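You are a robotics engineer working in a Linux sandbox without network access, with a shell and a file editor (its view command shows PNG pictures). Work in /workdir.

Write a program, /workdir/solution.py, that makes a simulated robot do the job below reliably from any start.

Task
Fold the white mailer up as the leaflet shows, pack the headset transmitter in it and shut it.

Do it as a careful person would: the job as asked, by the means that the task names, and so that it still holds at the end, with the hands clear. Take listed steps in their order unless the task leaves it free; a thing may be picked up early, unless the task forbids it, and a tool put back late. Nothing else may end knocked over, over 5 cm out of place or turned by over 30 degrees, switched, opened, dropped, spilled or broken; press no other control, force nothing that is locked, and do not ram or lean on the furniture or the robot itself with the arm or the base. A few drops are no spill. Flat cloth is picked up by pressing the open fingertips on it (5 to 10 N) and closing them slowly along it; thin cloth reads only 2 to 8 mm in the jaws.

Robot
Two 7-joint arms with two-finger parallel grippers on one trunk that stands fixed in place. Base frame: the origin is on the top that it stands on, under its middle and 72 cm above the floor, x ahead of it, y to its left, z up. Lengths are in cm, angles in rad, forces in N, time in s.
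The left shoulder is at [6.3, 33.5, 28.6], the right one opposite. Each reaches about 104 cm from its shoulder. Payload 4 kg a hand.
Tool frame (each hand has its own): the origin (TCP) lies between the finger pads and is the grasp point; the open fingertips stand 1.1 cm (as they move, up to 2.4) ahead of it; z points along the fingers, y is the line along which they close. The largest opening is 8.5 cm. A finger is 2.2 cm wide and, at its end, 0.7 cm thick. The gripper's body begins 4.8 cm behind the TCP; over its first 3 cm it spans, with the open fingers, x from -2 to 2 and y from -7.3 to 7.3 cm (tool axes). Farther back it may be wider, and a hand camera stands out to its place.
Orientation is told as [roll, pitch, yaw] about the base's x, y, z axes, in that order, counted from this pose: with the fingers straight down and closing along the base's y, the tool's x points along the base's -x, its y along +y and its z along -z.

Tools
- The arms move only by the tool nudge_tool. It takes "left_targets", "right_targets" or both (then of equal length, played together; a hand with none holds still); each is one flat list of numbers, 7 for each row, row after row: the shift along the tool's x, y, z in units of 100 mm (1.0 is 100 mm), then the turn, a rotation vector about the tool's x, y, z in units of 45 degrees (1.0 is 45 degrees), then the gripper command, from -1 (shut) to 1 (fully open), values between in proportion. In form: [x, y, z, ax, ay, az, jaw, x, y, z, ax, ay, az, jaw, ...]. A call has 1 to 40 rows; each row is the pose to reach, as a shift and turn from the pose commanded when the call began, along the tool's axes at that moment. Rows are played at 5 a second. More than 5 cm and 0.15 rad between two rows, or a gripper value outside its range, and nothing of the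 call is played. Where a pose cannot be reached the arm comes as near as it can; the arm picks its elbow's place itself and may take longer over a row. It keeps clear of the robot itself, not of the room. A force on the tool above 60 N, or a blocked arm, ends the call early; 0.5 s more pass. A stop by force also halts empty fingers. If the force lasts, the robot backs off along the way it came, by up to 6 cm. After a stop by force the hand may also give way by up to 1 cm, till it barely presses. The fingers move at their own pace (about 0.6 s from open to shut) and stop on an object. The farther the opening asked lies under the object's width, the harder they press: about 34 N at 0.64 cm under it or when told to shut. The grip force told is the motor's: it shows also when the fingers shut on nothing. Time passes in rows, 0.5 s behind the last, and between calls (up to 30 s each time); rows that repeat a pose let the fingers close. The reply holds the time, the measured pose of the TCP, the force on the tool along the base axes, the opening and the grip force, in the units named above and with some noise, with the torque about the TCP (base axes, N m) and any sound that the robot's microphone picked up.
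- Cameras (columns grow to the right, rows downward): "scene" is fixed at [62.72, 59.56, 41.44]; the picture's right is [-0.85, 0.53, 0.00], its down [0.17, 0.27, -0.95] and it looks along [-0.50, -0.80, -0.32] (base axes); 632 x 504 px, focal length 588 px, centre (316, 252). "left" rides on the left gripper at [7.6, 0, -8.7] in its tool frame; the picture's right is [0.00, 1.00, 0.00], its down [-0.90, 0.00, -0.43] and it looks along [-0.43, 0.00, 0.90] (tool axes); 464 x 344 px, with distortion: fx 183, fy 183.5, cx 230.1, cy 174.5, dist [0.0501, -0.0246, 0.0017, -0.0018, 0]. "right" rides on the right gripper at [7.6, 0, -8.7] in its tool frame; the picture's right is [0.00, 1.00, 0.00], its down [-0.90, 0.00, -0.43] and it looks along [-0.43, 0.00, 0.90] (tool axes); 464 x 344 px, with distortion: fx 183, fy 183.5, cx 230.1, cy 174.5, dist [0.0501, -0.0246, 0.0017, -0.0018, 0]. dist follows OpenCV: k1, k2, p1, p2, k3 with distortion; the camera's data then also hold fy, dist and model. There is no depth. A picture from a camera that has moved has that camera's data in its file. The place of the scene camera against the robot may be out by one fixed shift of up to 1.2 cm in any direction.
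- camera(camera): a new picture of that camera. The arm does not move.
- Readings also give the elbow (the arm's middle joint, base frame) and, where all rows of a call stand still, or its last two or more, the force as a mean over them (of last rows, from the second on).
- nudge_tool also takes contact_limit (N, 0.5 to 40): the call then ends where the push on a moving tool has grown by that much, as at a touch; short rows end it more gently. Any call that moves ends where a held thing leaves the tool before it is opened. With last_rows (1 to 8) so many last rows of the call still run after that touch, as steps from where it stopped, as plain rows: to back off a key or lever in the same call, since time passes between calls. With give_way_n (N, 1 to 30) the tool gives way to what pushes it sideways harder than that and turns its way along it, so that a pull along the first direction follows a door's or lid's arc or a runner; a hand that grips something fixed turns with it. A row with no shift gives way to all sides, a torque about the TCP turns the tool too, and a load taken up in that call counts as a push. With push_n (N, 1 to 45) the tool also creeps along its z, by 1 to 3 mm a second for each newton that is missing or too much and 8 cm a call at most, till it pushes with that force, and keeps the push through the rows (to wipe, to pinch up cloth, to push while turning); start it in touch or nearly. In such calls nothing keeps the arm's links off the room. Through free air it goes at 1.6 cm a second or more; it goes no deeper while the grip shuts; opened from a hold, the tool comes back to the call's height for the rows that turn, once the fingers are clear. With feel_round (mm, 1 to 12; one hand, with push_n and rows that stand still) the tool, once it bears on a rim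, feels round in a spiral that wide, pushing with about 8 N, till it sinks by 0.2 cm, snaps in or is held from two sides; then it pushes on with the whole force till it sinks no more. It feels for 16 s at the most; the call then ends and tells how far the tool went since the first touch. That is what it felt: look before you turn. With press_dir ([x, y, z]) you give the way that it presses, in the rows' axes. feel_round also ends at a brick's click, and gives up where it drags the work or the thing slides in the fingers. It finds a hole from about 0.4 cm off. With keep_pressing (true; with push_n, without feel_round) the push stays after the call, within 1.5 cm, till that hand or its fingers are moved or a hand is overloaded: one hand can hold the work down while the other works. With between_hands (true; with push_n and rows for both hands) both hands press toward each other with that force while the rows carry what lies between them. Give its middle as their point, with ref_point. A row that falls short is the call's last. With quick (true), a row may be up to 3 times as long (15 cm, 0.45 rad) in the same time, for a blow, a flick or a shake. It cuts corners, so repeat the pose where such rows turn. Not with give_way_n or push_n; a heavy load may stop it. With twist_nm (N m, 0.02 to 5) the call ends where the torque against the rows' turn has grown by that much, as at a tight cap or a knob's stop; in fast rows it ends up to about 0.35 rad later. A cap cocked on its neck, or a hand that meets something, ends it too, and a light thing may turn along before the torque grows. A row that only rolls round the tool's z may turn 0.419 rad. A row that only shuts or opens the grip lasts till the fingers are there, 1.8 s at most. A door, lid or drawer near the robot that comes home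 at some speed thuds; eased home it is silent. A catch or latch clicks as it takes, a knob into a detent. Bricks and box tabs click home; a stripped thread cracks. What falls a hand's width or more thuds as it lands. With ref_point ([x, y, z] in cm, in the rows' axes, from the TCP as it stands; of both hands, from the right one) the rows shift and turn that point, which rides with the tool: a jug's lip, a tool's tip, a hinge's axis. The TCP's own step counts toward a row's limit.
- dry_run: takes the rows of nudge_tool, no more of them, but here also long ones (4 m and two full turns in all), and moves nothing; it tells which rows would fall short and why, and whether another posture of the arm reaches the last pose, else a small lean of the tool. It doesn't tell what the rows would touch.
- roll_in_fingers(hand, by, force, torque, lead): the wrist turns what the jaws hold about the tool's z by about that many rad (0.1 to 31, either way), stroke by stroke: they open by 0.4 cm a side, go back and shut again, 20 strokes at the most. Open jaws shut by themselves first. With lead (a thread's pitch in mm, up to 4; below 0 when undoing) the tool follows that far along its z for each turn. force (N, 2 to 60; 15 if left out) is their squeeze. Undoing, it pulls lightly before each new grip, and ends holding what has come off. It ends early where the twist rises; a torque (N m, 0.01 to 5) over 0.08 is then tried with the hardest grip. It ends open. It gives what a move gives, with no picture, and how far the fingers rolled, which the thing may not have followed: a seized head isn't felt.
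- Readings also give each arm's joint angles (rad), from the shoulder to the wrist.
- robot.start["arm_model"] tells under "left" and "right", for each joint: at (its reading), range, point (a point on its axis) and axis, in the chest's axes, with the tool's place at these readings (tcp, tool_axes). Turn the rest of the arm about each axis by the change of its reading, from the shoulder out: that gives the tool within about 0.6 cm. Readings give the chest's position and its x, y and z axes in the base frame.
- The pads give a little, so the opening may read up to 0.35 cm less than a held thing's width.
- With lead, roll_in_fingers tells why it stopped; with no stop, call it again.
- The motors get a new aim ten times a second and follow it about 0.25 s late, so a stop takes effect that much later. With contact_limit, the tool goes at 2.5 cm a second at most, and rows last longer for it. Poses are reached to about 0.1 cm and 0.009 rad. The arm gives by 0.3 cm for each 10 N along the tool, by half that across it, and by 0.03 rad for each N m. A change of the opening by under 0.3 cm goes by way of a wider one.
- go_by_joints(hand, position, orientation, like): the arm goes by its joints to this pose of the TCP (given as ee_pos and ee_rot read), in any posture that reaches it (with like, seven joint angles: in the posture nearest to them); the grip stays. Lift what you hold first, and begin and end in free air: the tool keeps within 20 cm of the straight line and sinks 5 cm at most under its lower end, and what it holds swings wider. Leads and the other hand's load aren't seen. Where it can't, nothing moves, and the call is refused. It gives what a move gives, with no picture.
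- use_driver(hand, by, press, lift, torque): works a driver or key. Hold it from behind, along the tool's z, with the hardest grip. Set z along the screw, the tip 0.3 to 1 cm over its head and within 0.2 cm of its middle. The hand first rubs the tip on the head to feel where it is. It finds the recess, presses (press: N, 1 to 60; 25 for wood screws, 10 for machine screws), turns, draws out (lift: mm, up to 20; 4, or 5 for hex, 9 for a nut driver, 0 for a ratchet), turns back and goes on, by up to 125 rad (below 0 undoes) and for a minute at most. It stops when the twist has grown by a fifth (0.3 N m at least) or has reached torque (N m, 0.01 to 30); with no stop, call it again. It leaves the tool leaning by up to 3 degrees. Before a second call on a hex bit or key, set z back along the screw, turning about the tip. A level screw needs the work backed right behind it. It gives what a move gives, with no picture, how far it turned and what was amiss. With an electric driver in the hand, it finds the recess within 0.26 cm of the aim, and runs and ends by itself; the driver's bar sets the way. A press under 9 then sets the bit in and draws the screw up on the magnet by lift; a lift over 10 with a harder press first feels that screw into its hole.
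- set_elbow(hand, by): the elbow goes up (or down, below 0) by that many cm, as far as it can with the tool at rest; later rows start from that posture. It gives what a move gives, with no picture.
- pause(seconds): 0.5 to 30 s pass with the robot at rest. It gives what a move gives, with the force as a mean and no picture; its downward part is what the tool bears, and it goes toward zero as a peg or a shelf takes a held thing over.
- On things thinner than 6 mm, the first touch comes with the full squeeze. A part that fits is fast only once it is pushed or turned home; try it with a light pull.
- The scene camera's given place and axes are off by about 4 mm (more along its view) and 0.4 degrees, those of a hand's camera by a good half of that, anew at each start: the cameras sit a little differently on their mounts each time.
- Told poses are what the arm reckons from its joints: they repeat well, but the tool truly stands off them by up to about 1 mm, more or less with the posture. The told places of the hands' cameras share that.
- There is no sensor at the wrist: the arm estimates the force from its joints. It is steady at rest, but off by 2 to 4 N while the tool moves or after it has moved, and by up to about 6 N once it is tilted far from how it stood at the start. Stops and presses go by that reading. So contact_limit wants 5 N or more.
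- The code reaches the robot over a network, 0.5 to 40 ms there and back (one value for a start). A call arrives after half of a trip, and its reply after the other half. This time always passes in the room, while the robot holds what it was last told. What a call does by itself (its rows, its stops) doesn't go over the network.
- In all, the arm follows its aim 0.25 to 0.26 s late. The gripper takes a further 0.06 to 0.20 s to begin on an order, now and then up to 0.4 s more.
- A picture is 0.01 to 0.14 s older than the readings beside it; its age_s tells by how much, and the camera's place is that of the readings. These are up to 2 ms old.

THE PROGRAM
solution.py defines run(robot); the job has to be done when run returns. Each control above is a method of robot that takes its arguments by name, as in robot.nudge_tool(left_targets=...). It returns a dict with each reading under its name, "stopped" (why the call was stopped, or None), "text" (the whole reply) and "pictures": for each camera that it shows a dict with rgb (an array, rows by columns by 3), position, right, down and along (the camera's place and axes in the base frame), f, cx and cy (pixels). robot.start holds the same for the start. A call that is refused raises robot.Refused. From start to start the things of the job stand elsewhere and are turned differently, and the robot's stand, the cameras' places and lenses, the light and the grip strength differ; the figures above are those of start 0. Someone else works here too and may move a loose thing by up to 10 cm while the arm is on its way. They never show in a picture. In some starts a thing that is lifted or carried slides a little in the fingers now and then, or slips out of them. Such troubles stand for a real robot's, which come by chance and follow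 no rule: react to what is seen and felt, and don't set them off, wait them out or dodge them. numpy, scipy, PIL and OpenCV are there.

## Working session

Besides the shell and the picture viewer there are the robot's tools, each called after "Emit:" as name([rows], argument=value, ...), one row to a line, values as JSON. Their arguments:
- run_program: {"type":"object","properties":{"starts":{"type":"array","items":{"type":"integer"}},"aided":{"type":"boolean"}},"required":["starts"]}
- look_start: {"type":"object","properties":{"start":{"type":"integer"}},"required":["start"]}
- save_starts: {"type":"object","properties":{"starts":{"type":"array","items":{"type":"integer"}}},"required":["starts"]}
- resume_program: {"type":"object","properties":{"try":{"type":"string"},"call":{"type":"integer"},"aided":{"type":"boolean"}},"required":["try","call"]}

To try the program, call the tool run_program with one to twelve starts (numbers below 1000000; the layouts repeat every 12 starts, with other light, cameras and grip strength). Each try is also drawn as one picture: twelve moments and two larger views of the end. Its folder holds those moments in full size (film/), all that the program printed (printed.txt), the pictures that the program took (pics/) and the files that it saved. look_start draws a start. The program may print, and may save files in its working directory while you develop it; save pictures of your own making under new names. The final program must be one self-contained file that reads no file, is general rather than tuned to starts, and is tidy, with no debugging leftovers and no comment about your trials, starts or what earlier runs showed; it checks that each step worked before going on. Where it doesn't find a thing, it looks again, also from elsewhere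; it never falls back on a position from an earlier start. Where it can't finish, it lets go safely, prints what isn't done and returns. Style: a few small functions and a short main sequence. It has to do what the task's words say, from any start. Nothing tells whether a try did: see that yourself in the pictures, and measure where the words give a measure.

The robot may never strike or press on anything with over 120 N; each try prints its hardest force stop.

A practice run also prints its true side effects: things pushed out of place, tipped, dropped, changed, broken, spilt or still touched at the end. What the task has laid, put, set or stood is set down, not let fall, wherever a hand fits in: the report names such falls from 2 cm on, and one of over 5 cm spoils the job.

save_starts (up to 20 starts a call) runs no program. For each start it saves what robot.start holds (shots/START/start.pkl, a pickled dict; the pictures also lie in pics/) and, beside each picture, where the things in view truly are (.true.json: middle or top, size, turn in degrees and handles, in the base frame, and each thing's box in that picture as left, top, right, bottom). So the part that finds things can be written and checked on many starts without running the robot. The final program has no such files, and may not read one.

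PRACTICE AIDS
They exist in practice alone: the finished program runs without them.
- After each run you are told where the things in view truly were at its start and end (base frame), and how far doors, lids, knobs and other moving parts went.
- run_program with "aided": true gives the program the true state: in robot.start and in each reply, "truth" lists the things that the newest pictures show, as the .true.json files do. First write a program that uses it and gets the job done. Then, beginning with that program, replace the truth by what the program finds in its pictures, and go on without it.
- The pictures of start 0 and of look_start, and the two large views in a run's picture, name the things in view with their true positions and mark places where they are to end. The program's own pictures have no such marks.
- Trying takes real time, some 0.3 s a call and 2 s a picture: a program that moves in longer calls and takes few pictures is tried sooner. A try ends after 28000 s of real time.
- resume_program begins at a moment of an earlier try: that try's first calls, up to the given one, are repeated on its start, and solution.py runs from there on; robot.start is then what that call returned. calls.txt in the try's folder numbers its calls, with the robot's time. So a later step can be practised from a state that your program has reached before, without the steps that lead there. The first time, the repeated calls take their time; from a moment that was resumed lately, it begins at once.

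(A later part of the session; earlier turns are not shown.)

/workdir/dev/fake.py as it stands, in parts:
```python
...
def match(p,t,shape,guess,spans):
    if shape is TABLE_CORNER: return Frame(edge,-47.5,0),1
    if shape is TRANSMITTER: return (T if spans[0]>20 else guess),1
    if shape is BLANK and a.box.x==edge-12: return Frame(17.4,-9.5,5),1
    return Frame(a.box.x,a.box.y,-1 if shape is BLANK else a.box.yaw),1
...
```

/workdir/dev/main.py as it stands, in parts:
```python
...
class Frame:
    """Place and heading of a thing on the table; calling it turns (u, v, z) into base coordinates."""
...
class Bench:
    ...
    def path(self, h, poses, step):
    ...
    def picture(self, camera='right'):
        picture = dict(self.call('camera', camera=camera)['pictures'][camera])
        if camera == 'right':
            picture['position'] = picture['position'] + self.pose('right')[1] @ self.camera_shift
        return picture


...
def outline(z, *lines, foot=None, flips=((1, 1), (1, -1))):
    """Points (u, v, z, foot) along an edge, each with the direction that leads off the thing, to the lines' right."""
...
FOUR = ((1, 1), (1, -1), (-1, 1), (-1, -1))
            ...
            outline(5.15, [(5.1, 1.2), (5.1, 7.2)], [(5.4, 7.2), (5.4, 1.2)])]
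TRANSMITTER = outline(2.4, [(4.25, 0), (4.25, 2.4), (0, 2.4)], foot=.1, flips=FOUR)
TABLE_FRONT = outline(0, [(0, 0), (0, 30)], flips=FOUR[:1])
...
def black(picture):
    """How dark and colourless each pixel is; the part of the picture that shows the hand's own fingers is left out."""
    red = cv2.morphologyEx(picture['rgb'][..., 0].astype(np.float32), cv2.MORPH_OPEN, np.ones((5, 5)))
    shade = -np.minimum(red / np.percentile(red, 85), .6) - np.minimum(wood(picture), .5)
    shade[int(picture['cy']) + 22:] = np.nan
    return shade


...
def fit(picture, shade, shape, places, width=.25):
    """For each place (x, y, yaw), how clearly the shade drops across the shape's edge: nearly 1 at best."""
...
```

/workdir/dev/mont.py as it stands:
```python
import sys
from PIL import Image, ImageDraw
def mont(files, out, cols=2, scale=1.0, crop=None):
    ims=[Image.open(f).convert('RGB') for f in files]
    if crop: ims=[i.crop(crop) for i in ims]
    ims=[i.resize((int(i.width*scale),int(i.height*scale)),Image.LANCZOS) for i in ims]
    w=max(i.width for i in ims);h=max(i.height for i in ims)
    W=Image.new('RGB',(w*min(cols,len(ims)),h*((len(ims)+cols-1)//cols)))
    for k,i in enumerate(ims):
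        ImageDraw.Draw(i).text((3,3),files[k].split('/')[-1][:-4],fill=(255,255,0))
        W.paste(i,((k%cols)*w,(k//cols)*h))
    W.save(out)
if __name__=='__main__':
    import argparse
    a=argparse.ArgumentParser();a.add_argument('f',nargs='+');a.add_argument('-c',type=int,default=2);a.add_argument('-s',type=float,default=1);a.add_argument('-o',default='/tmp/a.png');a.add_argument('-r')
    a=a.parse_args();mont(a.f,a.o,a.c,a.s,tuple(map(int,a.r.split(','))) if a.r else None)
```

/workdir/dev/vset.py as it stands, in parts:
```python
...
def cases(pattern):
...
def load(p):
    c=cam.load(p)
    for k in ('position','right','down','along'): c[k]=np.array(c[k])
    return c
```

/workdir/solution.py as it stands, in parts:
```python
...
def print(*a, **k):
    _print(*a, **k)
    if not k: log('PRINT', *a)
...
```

```bash
cd /workdir && cat dev/vset.py && cat dev/dbg2.py && cat dev/mk2.sh && for s in 26 32 33; do echo "--- $s"; sed -n '/=== mark 10/,$p' runs/033_start$s/log.txt | grep -v '^ *nudge' | cut -c1-220 | head -40; ls runs/033_start$s/pics | tail -14; done
```

```text
"""(picture, shape, truth, logged) from the logs of aided runs"""
import glob, re, sys, numpy as np
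sys.path.insert(0,'/workdir/dev'); import cam
def cases(pattern):
    for d in sorted(glob.glob('/workdir/runs/'+pattern)):
        pics=sorted(glob.glob(d+'/pics/*_right.png'),key=lambda f:int(f.split('/')[-1].split('_')[0]))
        pics=[p for p in pics if not p.endswith('/000_right.png')]
        lines=[l for l in open(d+'/log.txt') if ' see ' in l or ' shows ' in l]
        if len(pics)!=len(lines): print('mismatch',d,len(pics),len(lines)); continue
        for p,l in zip(pics,lines):
            m=re.search(r'see (\w+) (\S+) (\S+) (\S+) q=(\S+) err (\S+) (\S+) (\S+)',l)
            if m:
                v=np.array(m.groups()[1:],float); yield p,m.group(1),v[:3]-v[4:],v[:4]
def load(p):
    c=cam.load(p)
    for k in ('position','right','down','along'): c[k]=np.array(c[k])
    return c


# ---------------- development only ----------------
import pickle, os, sys, time
np.set_printoptions(precision=2, suppress=True, linewidth=200)
_PREV = {}; _N = [0]
def log(*a):
    with open('log.txt', 'a') as f: print(*a, file=f)
_print = print
def print(*a, **k):
    _print(*a, **k)
    if not k: log('PRINT', *a)
def things(a): return {t['name'].replace('white mailer', '').strip(): t for t in a.now.get('truth') or []}
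def ang(a, n): return things(a).get(n, {}).get('now', np.nan)
def changes(a):
    out = []
    for n, t in things(a).items():
        if 'now' in t: out.append('%s=%.0f' % (''.join(w[0] for w in n.split()).upper() if ' ' in n else n, t['now']))
        elif n == '': out.append('M=%s/%.0f/%s' % (str(t['centre']).replace(' ', ''), t['yaw'], t['tilt']))
        elif 'trans' in n: out.append('T=%s/%.0f/%s' % (str(t['centre']).replace(' ', ''), t['yaw'], t['tilt']))
    new = []
    for o in sorted(out):
        o = o.replace('=-0', '=0'); k = o.split('=')[0]
        if _PREV.get(k, k + '=0') != o: new.append(o)
        _PREV[k] = o
    return ' '.join(new)
def where():
    f, names = sys._getframe(2), []
    while f:
        if f.f_code.co_name not in ('move', 'shift', 'call', '_move', 'attempt', '_attempt', 'run', '_match', '<genexpr>') and f.f_code.co_filename == where.__code__.co_filename: names.append('%s:%d' % (f.f_code.co_name, f.f_lineno))
        f = f.f_back
    return names[0] if names else ''
_call0 = Bench.call
def _call(self, name, **args):
    _N[0] += 1
    try: r = _call0(self, name, **args)
    except self.robot.Refused as e:
        log('   ! refused', name, str(e)[:250]); raise
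    if r.get('stopped'): log('   ! stop', str(r['stopped'])[:110])
    for l in r['text'].split('\n'):
        if 'out of reach' in l or 'heard' in l: log('   !', l[:220])
    if name in ('pause', 'go_by_joints'): log('[%d]' % _N[0], name, '|', changes(self))
    return r
Bench.call = _call
_move0 = Bench.move
def _move(self, h, *p, **k):
    w = where()
    try: _move0(self, h, *p, **k)
    finally:
        if SNAP and w.split(':')[0] in SNAP: self.picture('scene')
        q = self.now[h + '_joint angles']; c = changes(self); lag = self.pose(h)[0] - self.aim[h][0]
        if c or np.abs(lag).max() > .25 or q[3] > 2.48 or VERBOSE:
            log('[%d]' % _N[0], w, h[0], 'lag%s F%.0f g%.2f q4=%.2f' % (lag, np.linalg.norm(self.now[h + '_contact_force']), self.gap(h), q[3]), '|', c)
Bench.move = _move
PIV = {'': (0, 0), 'front wall': (5.25, 0), 'back wall': (-5.25, 0), 'left outer wall': (0, -8.3), 'right outer wall': (0, 8.3)}
def true_frame(a):
    T = things(a); A = []; B = []
    for n, p in PIV.items():
        if n in T: A.append(p); B.append(T[n].get('pivot', T[n]['centre'])[:2])
    yaws = []
    for n, t in T.items():
        if n in ('front wall', 'back wall', 'lid'):
            ax = np.array(t['axis']) * (1 if n != 'front wall' else -1); yaws.append(np.degrees(np.arctan2(-ax[0], ax[1])))
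        if n in ('left outer wall', 'right outer wall'):
            ax = np.array(t['axis']) * (1 if n[0] == 'r' else -1); yaws.append(np.degrees(np.arctan2(ax[1], ax[0])))
    if '' in T: yaws.append((T['']['yaw'] + 90) % 360 - 180)
    if not A or not yaws: return None
    yaw = float(np.mean(yaws)); c = np.mean(np.array(B) - np.array(A) @ turn('z', yaw)[:2, :2].T, 0)
    return Frame(c[0], c[1], yaw)
_A = []
_match0 = match
def match(picture, tone, shape, guess, spans):
    f, q = _match0(picture, tone, shape, guess, spans)
    if spans[0] < 1: return f, q
    name = ([k for k, v in globals().items() if v is shape] + ['SIDE'])[0]; a = _A[0]; t = None
    if name == 'TRANSMITTER':
        t = things(a).get('headset transmitter'); t = t and Frame(*t['centre'][:2], t['yaw'])
    elif 'TABLE' not in name: t = true_frame(a)
    log('[%d]' % _N[0], 'see', name, '%.2f %.2f %.1f q=%.2f' % (f.x, f.y, f.yaw, q), 'err %.2f %.2f %.1f' % (f.x - t.x, f.y - t.y, (f.yaw - t.yaw + 90) % 180 - 90) if t else '', 'E', np.round(a.now['right_elbow'][:2]), '|', changes(a))
    return f, q
_shows0 = shows
def shows(picture, tone, shape, at):
    q = _shows0(picture, tone, shape, at); log('   shows', [k for k, v in globals().items() if v is shape][0], '%.2f' % q); return q
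def mark(a, k):
    d = {n: v for n, v in a.__dict__.items() if n not in ('robot', 'now')}
    d['box'] = a.box and (a.box.x, a.box.y, a.box.yaw)
    pickle.dump((_N[0], d, {n: v for n, v in a.now.items() if n != 'pictures'}), open('mark%d.pkl' % k, 'wb'))
    log('=== mark', k, STEPS[k][0] if k < len(STEPS) else 'end', 'call', _N[0], 't', a.now['time'], 'shift', a.camera_shift, time.strftime('%H:%M:%S'))
def run(robot):
    first = 0
    if RESUME:
        a = Bench.__new__(Bench); first = RESUME[1]
        _N[0], d, now = pickle.load(open('/workdir/runs/%s/mark%d.pkl' % RESUME, 'rb'))
        a.__dict__.update(d, robot=robot, now={**now, **robot.start}); a.box = Frame(*a.box)
    else: a = Bench(robot)
    _A[:] = [a]
    for k in range(first, STOP):
        mark(a, k)
        if not attempt(a, *STEPS[k]):
            print('GAVE UP'); break
        a.picture('scene'); log('   done |', changes(a))
    else: mark(a, STOP)
_packed0 = packed
def packed(a, box):
    r = _packed0(a, box); log('   shows PACKED', r); return r
_tuc0 = true_up_camera
def true_up_camera(a):
    _tuc0(a); log('   shows TRUE'); log('   shows UP', a.camera_shift)
#!/bin/bash
# usage: mk2.sh STOP [RESUME_RUN MARK] ; env SNAP="f1 f2" VERBOSE=1
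cd /workdir
{ cat dev/main.py dev/dbg2.py; echo "STOP = $1"; if [ -n "$2" ]; then echo "RESUME = ('$2', $3)"; else echo "RESUME = None"; fi; echo "SNAP = '$SNAP'.split()"; echo "VERBOSE = ${VERBOSE:-0}"; } > solution.py
python3 -c "import ast;ast.parse(open('solution.py').read())"
--- 26
=== mark 10 pack the transmitter call 218 t 440.6 shift [-0.29  0.18  0.1 ] 18:43:18
[220] see BOX 24.55 5.18 -0.1 q=0.90 err 0.01 0.02 0.4 E [ 10. -16.] | 
   shows PACKED False
[223] see TRANSMITTER 17.52 -33.91 -88.8 q=0.59 err -0.08 -0.11 0.2 E [  5. -35.] | 
[225] see TRANSMITTER 17.69 -33.99 -88.8 q=0.76 err 0.09 -0.19 0.2 E [ 13. -20.] | 
[227] see TRANSMITTER 17.97 -33.30 -88.9 q=0.49 err 0.37 0.50 0.1 E [ 15. -20.] | 
PRINT Could not pack the transmitter: the transmitter is no longer there
[236] see BOX 24.54 5.13 -0.0 q=0.88 err -0.00 -0.03 0.5 E [  9. -15.] | 
   shows PACKED False
[239] see TRANSMITTER 17.70 -33.91 -90.6 q=0.68 err 0.10 -0.11 -1.6 E [  5. -36.] | 
[241] see TRANSMITTER 18.00 -33.26 -88.7 q=0.47 err 0.40 0.54 0.3 E [ 14. -18.] | 
PRINT Could not pack the transmitter: the transmitter is no longer there
[250] see BOX 24.53 5.20 -0.1 q=0.89 err -0.01 0.04 0.4 E [  6. -13.] | 
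   shows PACKED False
[253] see TRANSMITTER 17.62 -33.91 -90.1 q=0.62 err 0.02 -0.11 -1.1 E [  6. -38.] | 
[255] see TRANSMITTER 17.73 -33.94 90.9 q=0.76 err 0.13 -0.14 -0.1 E [ 10. -16.] | 
[257] see TRANSMITTER 18.01 -33.28 90.6 q=0.50 err 0.41 0.52 -0.4 E [ 13. -17.] | 
PRINT Could not pack the transmitter: the transmitter is no longer there
PRINT GAVE UP
273_right.json
273_right.png
275_right.json
275_right.png
284_right.json
284_right.png
285_right.json
285_right.png
287_right.json
287_right.png
289_right.json
289_right.png
291_right.json
291_right.png
--- 32
=== mark 10 pack the transmitter call 217 t 442.8 shift [0.11 0.02 0.  ] 18:43:18
[219] see BOX 24.02 5.22 -0.9 q=0.85 err -0.14 0.16 -0.4 E [  9. -16.] | 
   shows PACKED False
[222] see TRANSMITTER 16.70 -28.43 -75.7 q=0.68 err -0.20 0.07 0.3 E [  5. -35.] | 
[224] see TRANSMITTER 16.60 -28.73 -77.9 q=0.53 err -0.30 -0.23 -1.9 E [ 10. -18.] | 
PRINT Could not pack the transmitter: the transmitter is no longer there
[233] see BOX 24.06 5.16 -0.5 q=0.86 err -0.10 0.10 -0.0 E [  8. -15.] | 
   shows PACKED False
[236] see TRANSMITTER 16.65 -28.42 -76.2 q=0.66 err -0.25 0.08 -0.2 E [  6. -36.] | 
[238] see TRANSMITTER 16.66 -28.68 -77.5 q=0.53 err -0.24 -0.18 -1.5 E [  9. -17.] | 
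PRINT Could not pack the transmitter: the transmitter is no longer there
[247] see BOX 24.09 5.18 -0.6 q=0.79 err -0.07 0.12 -0.1 E [  6. -14.] | 
   shows PACKED False
[250] see TRANSMITTER 16.70 -28.38 -76.2 q=0.71 err -0.20 0.12 -0.2 E [  6. -37.] | 
[252] see TRANSMITTER 16.66 -28.68 -77.6 q=0.53 err -0.24 -0.18 -1.6 E [  7. -16.] | 
PRINT Could not pack the transmitter: the transmitter is no longer there
PRINT GAVE UP
269_right.json
269_right.png
272_right.json
272_right.png
274_right.json
274_right.png
283_right.json
283_right.png
284_right.json
284_right.png
286_right.json
286_right.png
288_right.json
288_right.png
--- 33
=== mark 10 pack the transmitter call 225 t 454.1 shift [-0.31 -0.08  0.5 ] 18:42:47
[227] see BOX 24.31 5.30 -0.4 q=0.81 err 0.15 0.12 0.0 E [ 10. -16.] | 
   shows PACKED False
[230] see TRANSMITTER 17.64 -35.56 71.6 q=0.67 err -0.06 -0.16 2.6 E [  5. -35.] | 
[232] see TRANSMITTER 17.76 -35.70 69.9 q=0.54 err 0.06 -0.30 0.9 E [ 16. -20.] | 
PRINT Could not pack the transmitter: the transmitter is no longer there
[241] see BOX 24.26 5.29 -0.4 q=0.84 err 0.10 0.11 0.1 E [  8. -15.] | 
   shows PACKED False
[244] see TRANSMITTER 17.64 -35.56 72.1 q=0.67 err -0.06 -0.16 3.1 E [  5. -36.] | 
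[246] see TRANSMITTER 17.72 -35.70 69.7 q=0.59 err 0.02 -0.30 0.7 E [ 15. -19.] | 
PRINT Could not pack the transmitter: the transmitter is no longer there
[255] see BOX 24.26 5.28 -0.3 q=0.85 err 0.10 0.10 0.2 E [  6. -13.] | 
   shows PACKED False
[258] see TRANSMITTER 17.60 -35.51 71.4 q=0.68 err -0.10 -0.11 2.4 E [  6. -38.] | 
[260] see TRANSMITTER 17.68 -35.74 69.9 q=0.57 err -0.02 -0.34 0.9 E [ 14. -16.] | 
PRINT Could not pack the transmitter: the transmitter is no longer there
PRINT GAVE UP
276_right.json
276_right.png
278_right.json
278_right.png
281_right.json
281_right.png
290_right.json
290_right.png
291_right.json
291_right.png
293_right.json
293_right.png
295_right.json
295_right.png
```

```bash
cd /workdir && python3 dev/mont.py runs/033_start26/pics/287_right.png runs/033_start26/pics/289_right.png runs/033_start26/pics/291_right.png runs/033_start32/pics/286_right.png runs/033_start32/pics/288_right.png runs/033_start33/pics/293_right.png runs/033_start33/pics/295_right.png -c 3 -s 1.3
```

```text
(no output)
```

View /tmp/a.png

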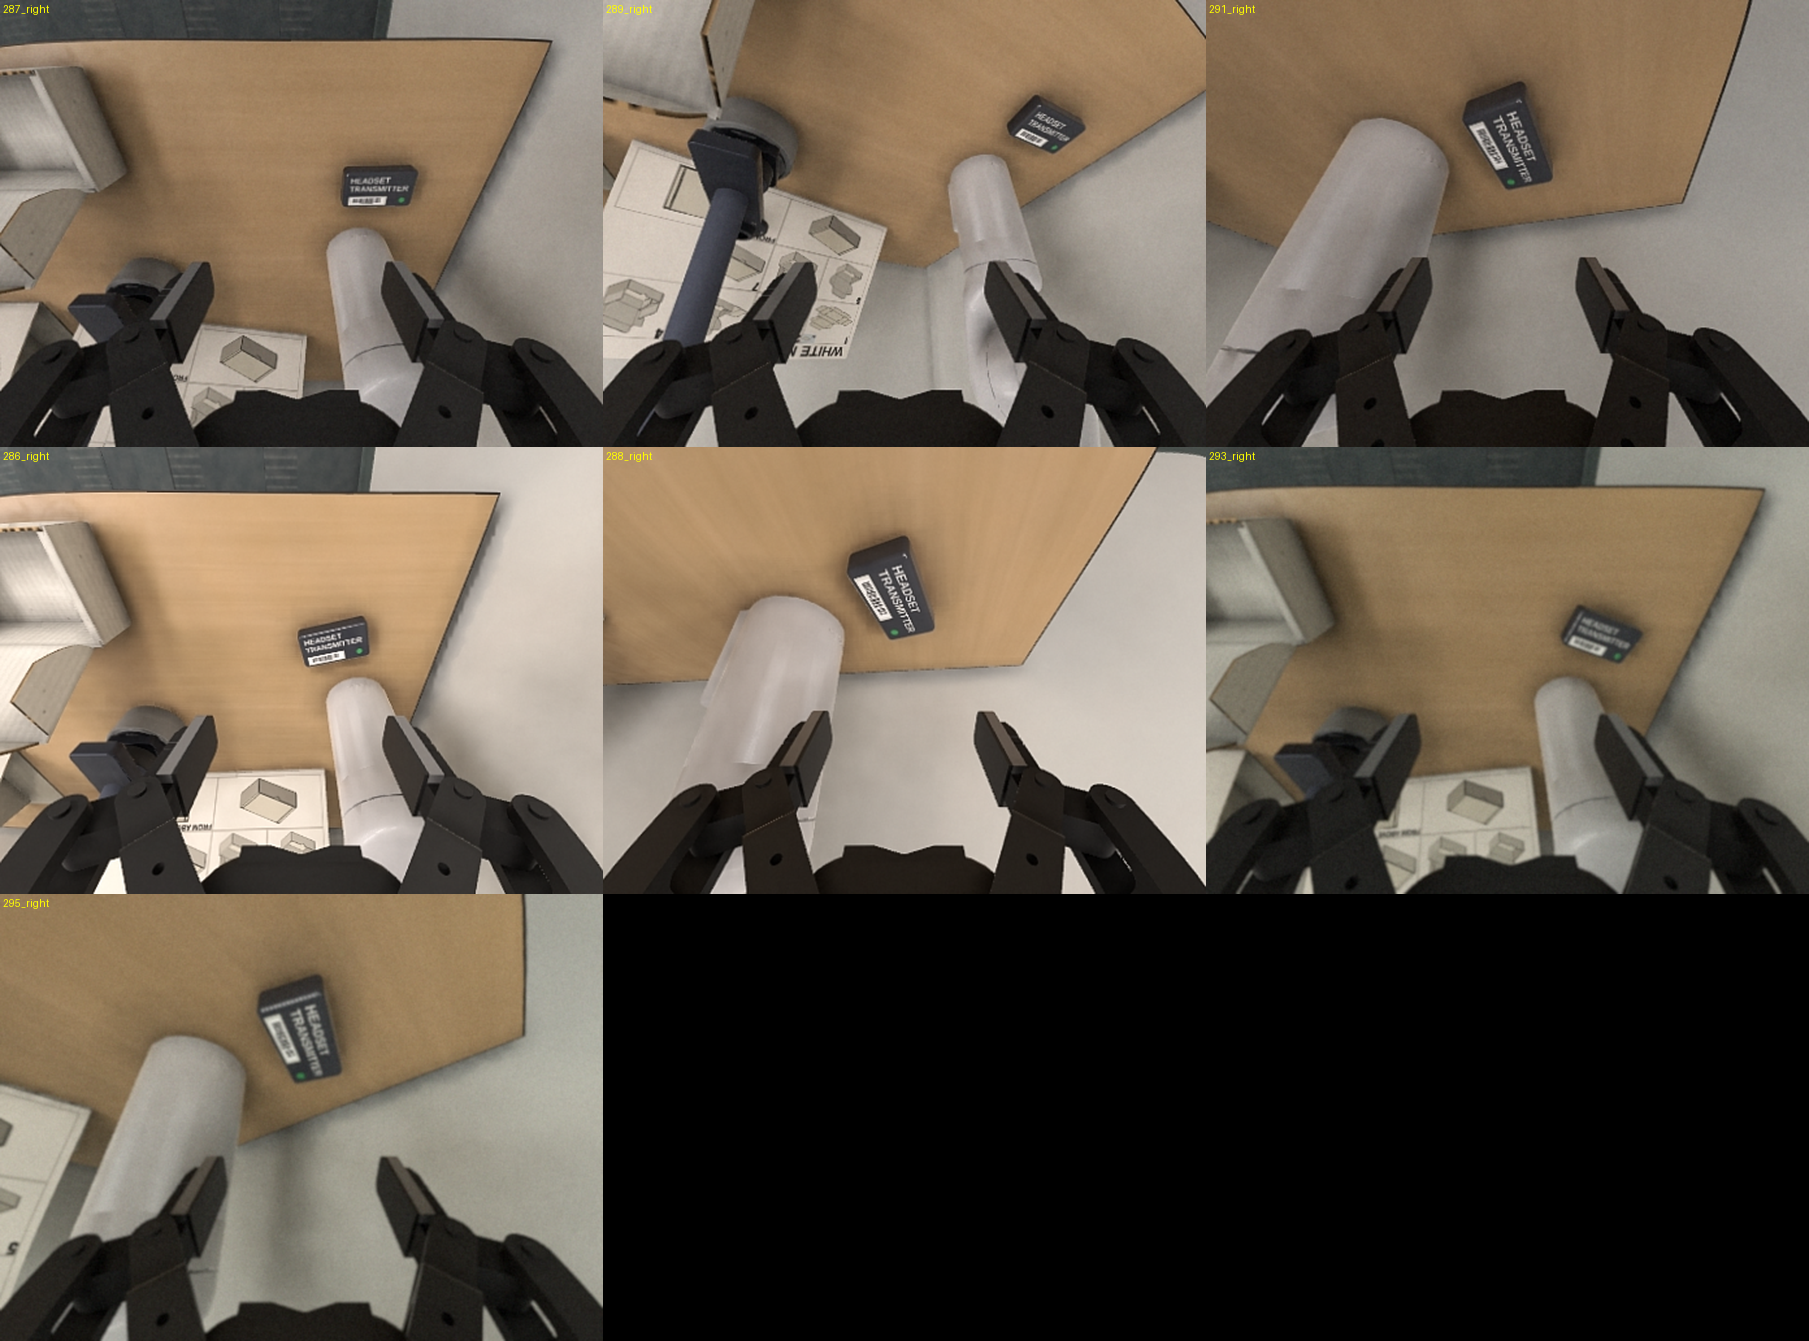

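```bash
cd /workdir && cat > dev/vtr.py <<'EOF'
import sys, re, numpy as np, cv2, glob
sys.path.insert(0,'/workdir/dev'); import vset, main as M
def proj(picture, points):
    axes = np.array([picture[name] for name in ('right', 'down', 'along')])
    x, y, depth = np.moveaxis((points - picture['position']) @ axes.T, -1, 0)
    x, y = x / depth, y / depth
    k1, k2, p1, p2, k3 = picture['dist']
    r = x * x + y * y
    bulge = 1 + r * (k1 + r * (k2 + r * k3))
    return np.stack([picture['cx'] + picture['f'] * (x * bulge + 2 * p1 * x * y + p2 * (r + 2 * x * x)), picture['cy'] + picture['fy'] * (y * bulge + 2 * p2 * x * y + p1 * (r + 2 * y * y))],-1)
tiles=[]
for p in sys.argv[1:]:
    pic=vset.load(p)
    s=re.search(r'start(\d+)',p).group(1)
    t=[t for q,n,t,l in vset.cases('033_start'+s) if q.endswith(p.split('runs/')[1])][0]
    f,q=M.match(pic,M.black,M.TRANSMITTER,M.Frame(*t),(2,2,10))
    shade=M.black(pic)
    c=proj(pic,f(0,0,1)[None])[0]; x0,y0=int(c[0]-50),int(max(c[1]-50,0))
    S=6
    im=cv2.resize(pic['rgb'][y0:y0+100,x0:x0+100],None,fx=S,fy=S,interpolation=cv2.INTER_NEAREST).copy()
    sh=cv2.resize(np.uint8(np.nan_to_num(shade[y0:y0+100,x0:x0+100]+1.1)*230),None,fx=S,fy=S,interpolation=cv2.INTER_NEAREST)
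    sh=np.dstack([sh]*3).copy()
    for k in range(len(M.TRANSMITTER)):
        row=M.TRANSMITTER[k:k+1]
        v=M.fit(pic,shade,row,[(f.x,f.y,f.yaw)])[0]
        for z in (2.4,.1):
            xy=(proj(pic,f(row[0,0],row[0,1],z)[None])[0]-[x0,y0]+.5)*S
            for I in (im,sh): cv2.circle(I,tuple(xy.astype(int)),4 if z>1 else 2,(int(255*(1-max(v,0))),int(255*max(v,0)),0),-1)
    cv2.putText(im,'%s q=%.2f'%(p[-22:],q),(5,20),0,.6,(255,255,0),1)
    tiles.append(np.vstack([im,sh]))
cv2.imwrite('/tmp/a.png',np.hstack(tiles)[...,::-1])
EOF
python3 dev/vtr.py runs/033_start26/pics/287_right.png runs/033_start26/pics/291_right.png runs/033_start32/pics/288_right.png
```

```text
(no output)
```

View /tmp/a.png

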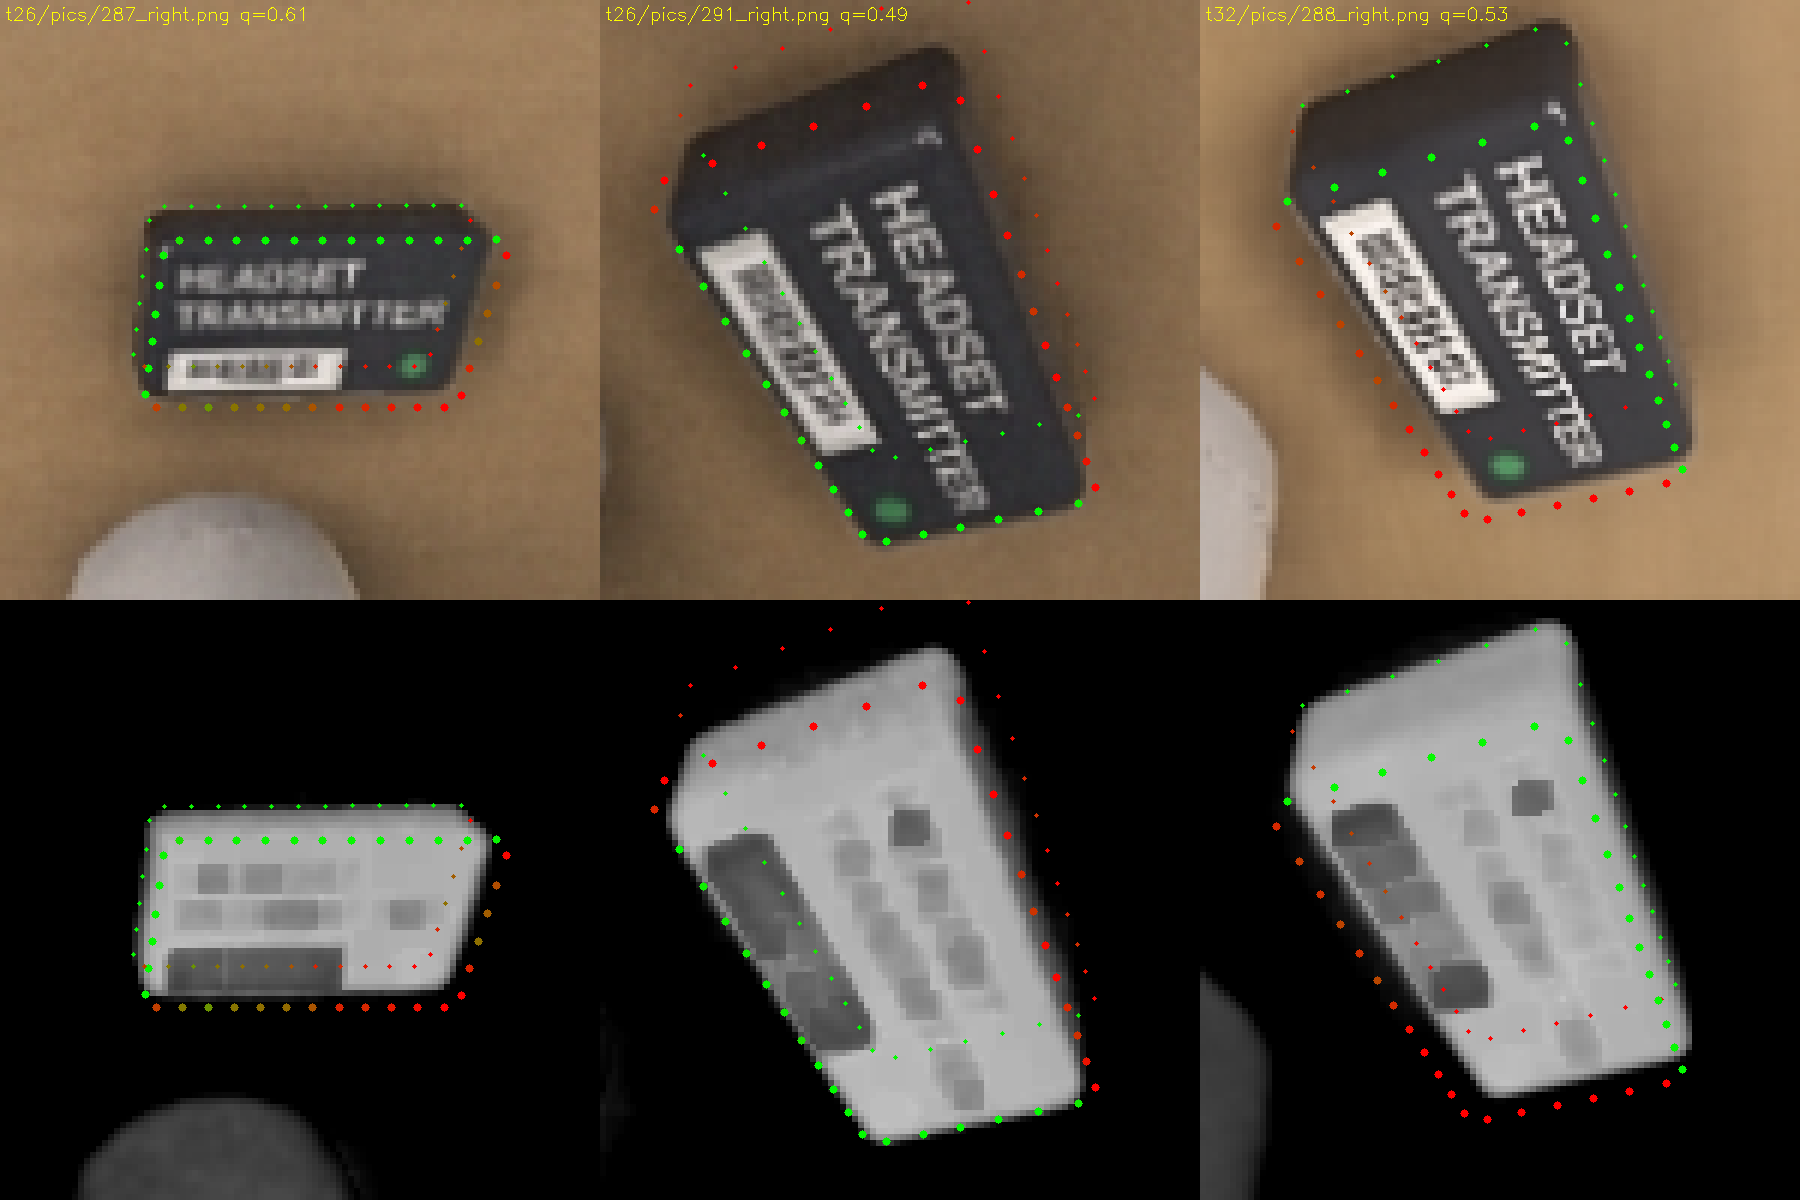

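```bash
cd /workdir && cat > dev/vtr2.py <<'EOF'
import sys, re, numpy as np, cv2, glob, itertools, pickle
sys.path.insert(0,'/workdir/dev'); import vset, main as M
from multiprocessing import Pool
C=[]
for p,n,t,l in vset.cases('033*'):
    if n!='TRANSMITTER': continue
    pic=vset.load(p)
    d=pickle.load(open(p.split('/pics')[0]+'/mark10.pkl','rb'))[1]
    # tool axes from camera axes
    cam=np.array([[0,1,0],[-.9,0,-.43],[-.43,0,.9]]); cam=cam/np.linalg.norm(cam,axis=1)[:,None]
    R=np.array([pic[k] for k in ('right','down','along')]).T@cam
    pic['position']=pic['position']+R@d['camera_shift']
    C.append((p,pic,t,l))
def job(par):
    L,W,top,foot=par
    shape=M.outline(top,[(L,0),(L,W-.4)],[(L-.4,W),(0,W)],foot=foot,flips=M.FOUR)
    out=[]
    for p,pic,t,l in C:
        f,q=M.match(pic,M.black,shape,M.Frame(*t),(1,1,1))
        out.append((q,f.x-t[0],f.y-t[1],f.yaw-t[2]))
    return par,np.array(out)
if __name__=='__main__':
    print(len(C))
    P=list(itertools.product((4.05,4.15,4.25),(2.2,2.3,2.4),(1.9,2.1,2.3),(.1,.3,.5)))
    with Pool(8) as pool: R=pool.map(job,P)
    for par,o in sorted(R,key=lambda r:-r[1][:,0].mean())[:12]:
        print(par,'q mean %.3f min %.2f'%(o[:,0].mean(),o[:,0].min()),'err rms',o[:,1:].std(0).round(2),'max',np.abs(o[:,1:]).max(0).round(2))
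EOF
nproc; time python3 dev/vtr2.py
```

```text
2
48
(4.05, 2.3, 2.1, 0.5) q mean 0.926 min 0.00 err rms [0.38 0.37 0.5 ] max [2.41 2.41 1.19]
(4.05, 2.3, 2.1, 0.3) q mean 0.926 min 0.00 err rms [0.37 0.36 0.51] max [2.41 2.41 1.19]
(4.15, 2.3, 2.1, 0.3) q mean 0.926 min 0.00 err rms [0.36 0.35 0.44] max [2.41 2.41 1.16]
(4.15, 2.3, 2.1, 0.5) q mean 0.926 min 0.00 err rms [0.37 0.36 0.48] max [2.41 2.41 1.16]
(4.15, 2.3, 1.9, 0.1) q mean 0.925 min 0.00 err rms [0.36 0.35 0.53] max [2.41 2.41 1.16]
(4.05, 2.3, 2.1, 0.1) q mean 0.924 min 0.00 err rms [0.37 0.35 0.49] max [2.41 2.41 1.19]
(4.25, 2.3, 1.9, 0.5) q mean 0.924 min 0.00 err rms [0.36 0.35 0.48] max [2.41 2.41 1.13]
(4.05, 2.3, 2.3, 0.5) q mean 0.924 min 0.00 err rms [0.38 0.37 0.49] max [2.41 2.41 1.19]
(4.15, 2.3, 1.9, 0.3) q mean 0.924 min 0.00 err rms [0.36 0.35 0.49] max [2.41 2.41 1.16]
(4.25, 2.3, 1.9, 0.3) q mean 0.923 min 0.00 err rms [0.36 0.35 0.45] max [2.41 2.41 1.13]
(4.15, 2.3, 2.1, 0.1) q mean 0.923 min 0.00 err rms [0.36 0.35 0.49] max [2.41 2.41 1.16]
(4.05, 2.3, 2.3, 0.3) q mean 0.923 min 0.00 err rms [0.38 0.36 0.49] max [2.41 2.41 1.19]
real	0m30.877s
user	0m45.764s
sys	0m14.831s
```

```bash
cd /workdir && python3 - <<'EOF'
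import re
s=open('dev/main.py').read()
s=s.replace("TRANSMITTER = outline(2.4, [(4.25, 0), (4.25, 2.4), (0, 2.4)], foot=.1, flips=FOUR)","TRANSMITTER = outline(2.1, [(4.15, 0), (4.15, 1.9)], [(3.75, 2.3), (0, 2.3)], foot=.3, flips=FOUR)")
open('dev/main.py','w').write(s)
EOF
cat > dev/vtr3.py <<'EOF'
import sys; sys.path.insert(0,'/workdir/dev')
from vtr2 import *
from vtr import proj
EOF
sed -i 's/^tiles=\[\]/if __name__!="__main__": sys.argv=sys.argv[:1]\ntiles=[]/; s/^cv2.imwrite/if tiles: cv2.imwrite/' dev/vtr.py
cat >> dev/vtr3.py <<'EOF'
def one(k):
    p,pic,t,l=C[k]
    z=pic['position'][2]
    far=np.linalg.norm(pic['position']-[t[0],t[1],0])
    guess=M.Frame(10,pic['position'][1]-2,0)
    f,q=M.match(pic,M.black,M.TRANSMITTER,guess,(21,22,90))
    # without it
    xy=proj(pic,np.array([M.Frame(*t)(u,v,z) for u in(-5,5) for v in (-3.2,3.2) for z in (0,3)]))
    m=np.zeros(pic['rgb'].shape[:2],np.uint8); cv2.fillConvexPoly(m,cv2.convexHull(np.int32(xy)),1)
    p2=dict(pic,rgb=cv2.inpaint(pic['rgb'],m,3,cv2.INPAINT_TELEA))
    g,r=M.match(p2,M.black,M.TRANSMITTER,guess,(21,22,90))
    return '%s far %.0f old %.2f q %.2f err %.2f %.2f %.1f | false %.2f at %.0f %.0f'%(p[-26:],far,l[3],q,f.x-t[0],f.y-t[1],(f.yaw-t[2]+90)%180-90,r,g.x,g.y)
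with Pool(2) as pool:
    for r in pool.map(one,range(len(C))): print(r)
EOF
time python3 dev/vtr3.py
```

```text
start24/pics/257_right.png far 31 old 0.68 q 0.99 err -0.11 0.02 0.2 | false 0.27 at 8 -33
start24/pics/259_right.png far 23 old 0.81 q 0.94 err -0.05 -0.04 0.0 | false 0.33 at -6 -50
start24/pics/269_right.png far 25 old 0.80 q 0.98 err -0.07 -0.12 -0.1 | false 0.38 at 26 7
start25/pics/256_right.png far 33 old 0.83 q 0.98 err -0.16 -0.08 -0.4 | false 0.31 at 8 -33
start25/pics/258_right.png far 22 old 0.76 q 0.99 err -0.11 -0.19 -0.6 | false 0.35 at 8 -32
start25/pics/268_right.png far 25 old 0.77 q 0.99 err -0.20 -0.13 -0.3 | false 0.39 at 27 7
start26/pics/256_right.png far 33 old 0.59 q 0.96 err 0.05 -0.01 0.7 | false 0.25 at 8 -33
start26/pics/258_right.png far 39 old 0.76 q 0.97 err 0.04 0.22 0.5 | false 0.46 at -3 -0
start26/pics/260_right.png far 22 old 0.49 q 0.94 err 0.15 -0.00 0.1 | false 0.28 at 8 -32
start26/pics/273_right.png far 33 old 0.68 q 0.96 err 0.09 -0.01 0.5 | false 0.26 at 8 -33
start26/pics/275_right.png far 22 old 0.47 q 0.94 err 0.15 0.03 0.1 | false 0.27 at 8 -32
start26/pics/287_right.png far 33 old 0.62 q 0.96 err 0.09 -0.01 0.1 | false 0.26 at 8 -33
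start26/pics/289_right.png far 39 old 0.76 q 0.97 err 0.04 0.30 0.2 | false 0.45 at -3 -0
start26/pics/291_right.png far 22 old 0.50 q 0.94 err 0.15 0.05 0.1 | false 0.28 at 8 -32
start27/pics/261_right.png far 33 old 0.82 q 0.98 err -0.14 0.01 -0.2 | false 0.27 at 8 -33
start27/pics/263_right.png far 23 old 0.75 q 0.96 err -0.11 0.08 -0.2 | false 0.27 at 8 -34
start27/pics/273_right.png far 25 old 0.77 q 0.80 err -0.19 -0.03 0.3 | false 0.37 at 27 7
start28/pics/268_right.png far 31 old 0.75 q 0.99 err 0.14 -0.04 0.1 | false 0.21 at 24 -7
start28/pics/270_right.png far 23 old 0.79 q 0.99 err 0.24 0.05 -0.5 | false 0.30 at 23 -50
start28/pics/280_right.png far 25 old 0.76 q 0.80 err 0.08 0.11 0.1 | false 0.29 at 27 8
start29/pics/264_right.png far 33 old 0.75 q 0.96 err 0.36 0.02 -0.6 | false 0.23 at 26 -7
start29/pics/266_right.png far 22 old 0.71 q 0.97 err 0.20 -0.02 0.4 | false 0.31 at 6 -50
start29/pics/276_right.png far 25 old 0.74 q 0.98 err 0.14 0.08 0.0 | false 0.31 at 27 10
start30/pics/265_right.png far 32 old 0.86 q 0.98 err -0.15 0.06 0.7 | false 0.39 at 8 -33
start30/pics/267_right.png far 23 old 0.81 q 0.94 err 0.01 0.07 0.0 | false 0.43 at 8 -32
start30/pics/277_right.png far 25 old 0.77 q 0.79 err -0.30 0.01 0.7 | false 0.42 at 27 0
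start31/pics/254_right.png far 42 old 0.34 q 0.51 err 29.86 -2.96 52.3 | false 0.51 at 29 -26
start31/pics/256_right.png far 43 old 0.75 q 0.93 err 0.05 -0.02 0.0 | false 0.56 at -3 -1
start31/pics/258_right.png far 21 old 0.61 q 0.91 err -0.10 -0.21 -0.1 | false 0.27 at 3 -32
start31/pics/269_right.png far 25 old 0.78 q 0.96 err -0.21 -0.04 -0.2 | false 0.50 at 29 -15
start32/pics/257_right.png far 32 old 0.68 q 0.97 err -0.05 0.10 0.5 | false 0.32 at 26 -45
start32/pics/259_right.png far 22 old 0.53 q 0.96 err -0.06 0.09 -0.6 | false 0.25 at 8 -33
start32/pics/272_right.png far 32 old 0.66 q 0.96 err -0.10 0.06 0.7 | false 0.32 at 11 -45
start32/pics/274_right.png far 22 old 0.53 q 0.96 err -0.02 0.05 -0.6 | false 0.26 at 8 -33
start32/pics/286_right.png far 32 old 0.71 q 0.97 err -0.10 0.08 0.2 | false 0.31 at 26 -45
start32/pics/288_right.png far 22 old 0.53 q 0.96 err -0.01 0.16 -0.6 | false 0.27 at 8 -33
start33/pics/264_right.png far 33 old 0.67 q 0.94 err -0.09 0.05 0.4 | false 0.23 at 25 -6
start33/pics/266_right.png far 21 old 0.54 q 0.96 err -0.06 0.05 0.4 | false 0.28 at 5 -49
start33/pics/278_right.png far 33 old 0.67 q 0.95 err -0.05 0.04 0.8 | false 0.23 at 8 -33
start33/pics/281_right.png far 22 old 0.59 q 0.97 err -0.06 0.03 0.4 | false 0.30 at 7 -50
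start33/pics/293_right.png far 33 old 0.68 q 0.95 err -0.09 0.09 0.4 | false 0.21 at 8 -32
start33/pics/295_right.png far 22 old 0.57 q 0.96 err -0.15 0.02 0.4 | false 0.29 at 2 -49
start34/pics/261_right.png far 29 old 0.98 q 0.99 err 0.05 -0.02 -0.3 | false 0.34 at 8 -33
start34/pics/263_right.png far 24 old 0.81 q 0.95 err 0.15 -0.01 0.1 | false 0.38 at 8 -32
start34/pics/274_right.png far 25 old 0.81 q 0.80 err -0.03 -0.08 0.0 | false 0.37 at 27 7
start35/pics/266_right.png far 32 old 0.82 q 0.97 err -0.06 -0.06 -0.2 | false 0.26 at 7 -31
start35/pics/268_right.png far 22 old 0.75 q 0.97 err -0.14 0.01 0.6 | false 0.34 at 4 -50
start35/pics/278_right.png far 25 old 0.76 q 0.78 err 0.01 0.00 0.1 | false 0.42 at 26 7
real	0m12.360s
user	0m16.874s
sys	0m6.602s
```

```bash
cd /workdir && python3 dev/vtr.py runs/033_start35/pics/278_right.png runs/033_start30/pics/277_right.png runs/033_start31/pics/256_right.png && cp /tmp/a.png /tmp/b.png && python3 dev/mont.py runs/033_start35/pics/278_right.png runs/033_start31/pics/254_right.png runs/033_start31/pics/256_right.png -c 3 -s 1.2
```

```text
(no output)
```

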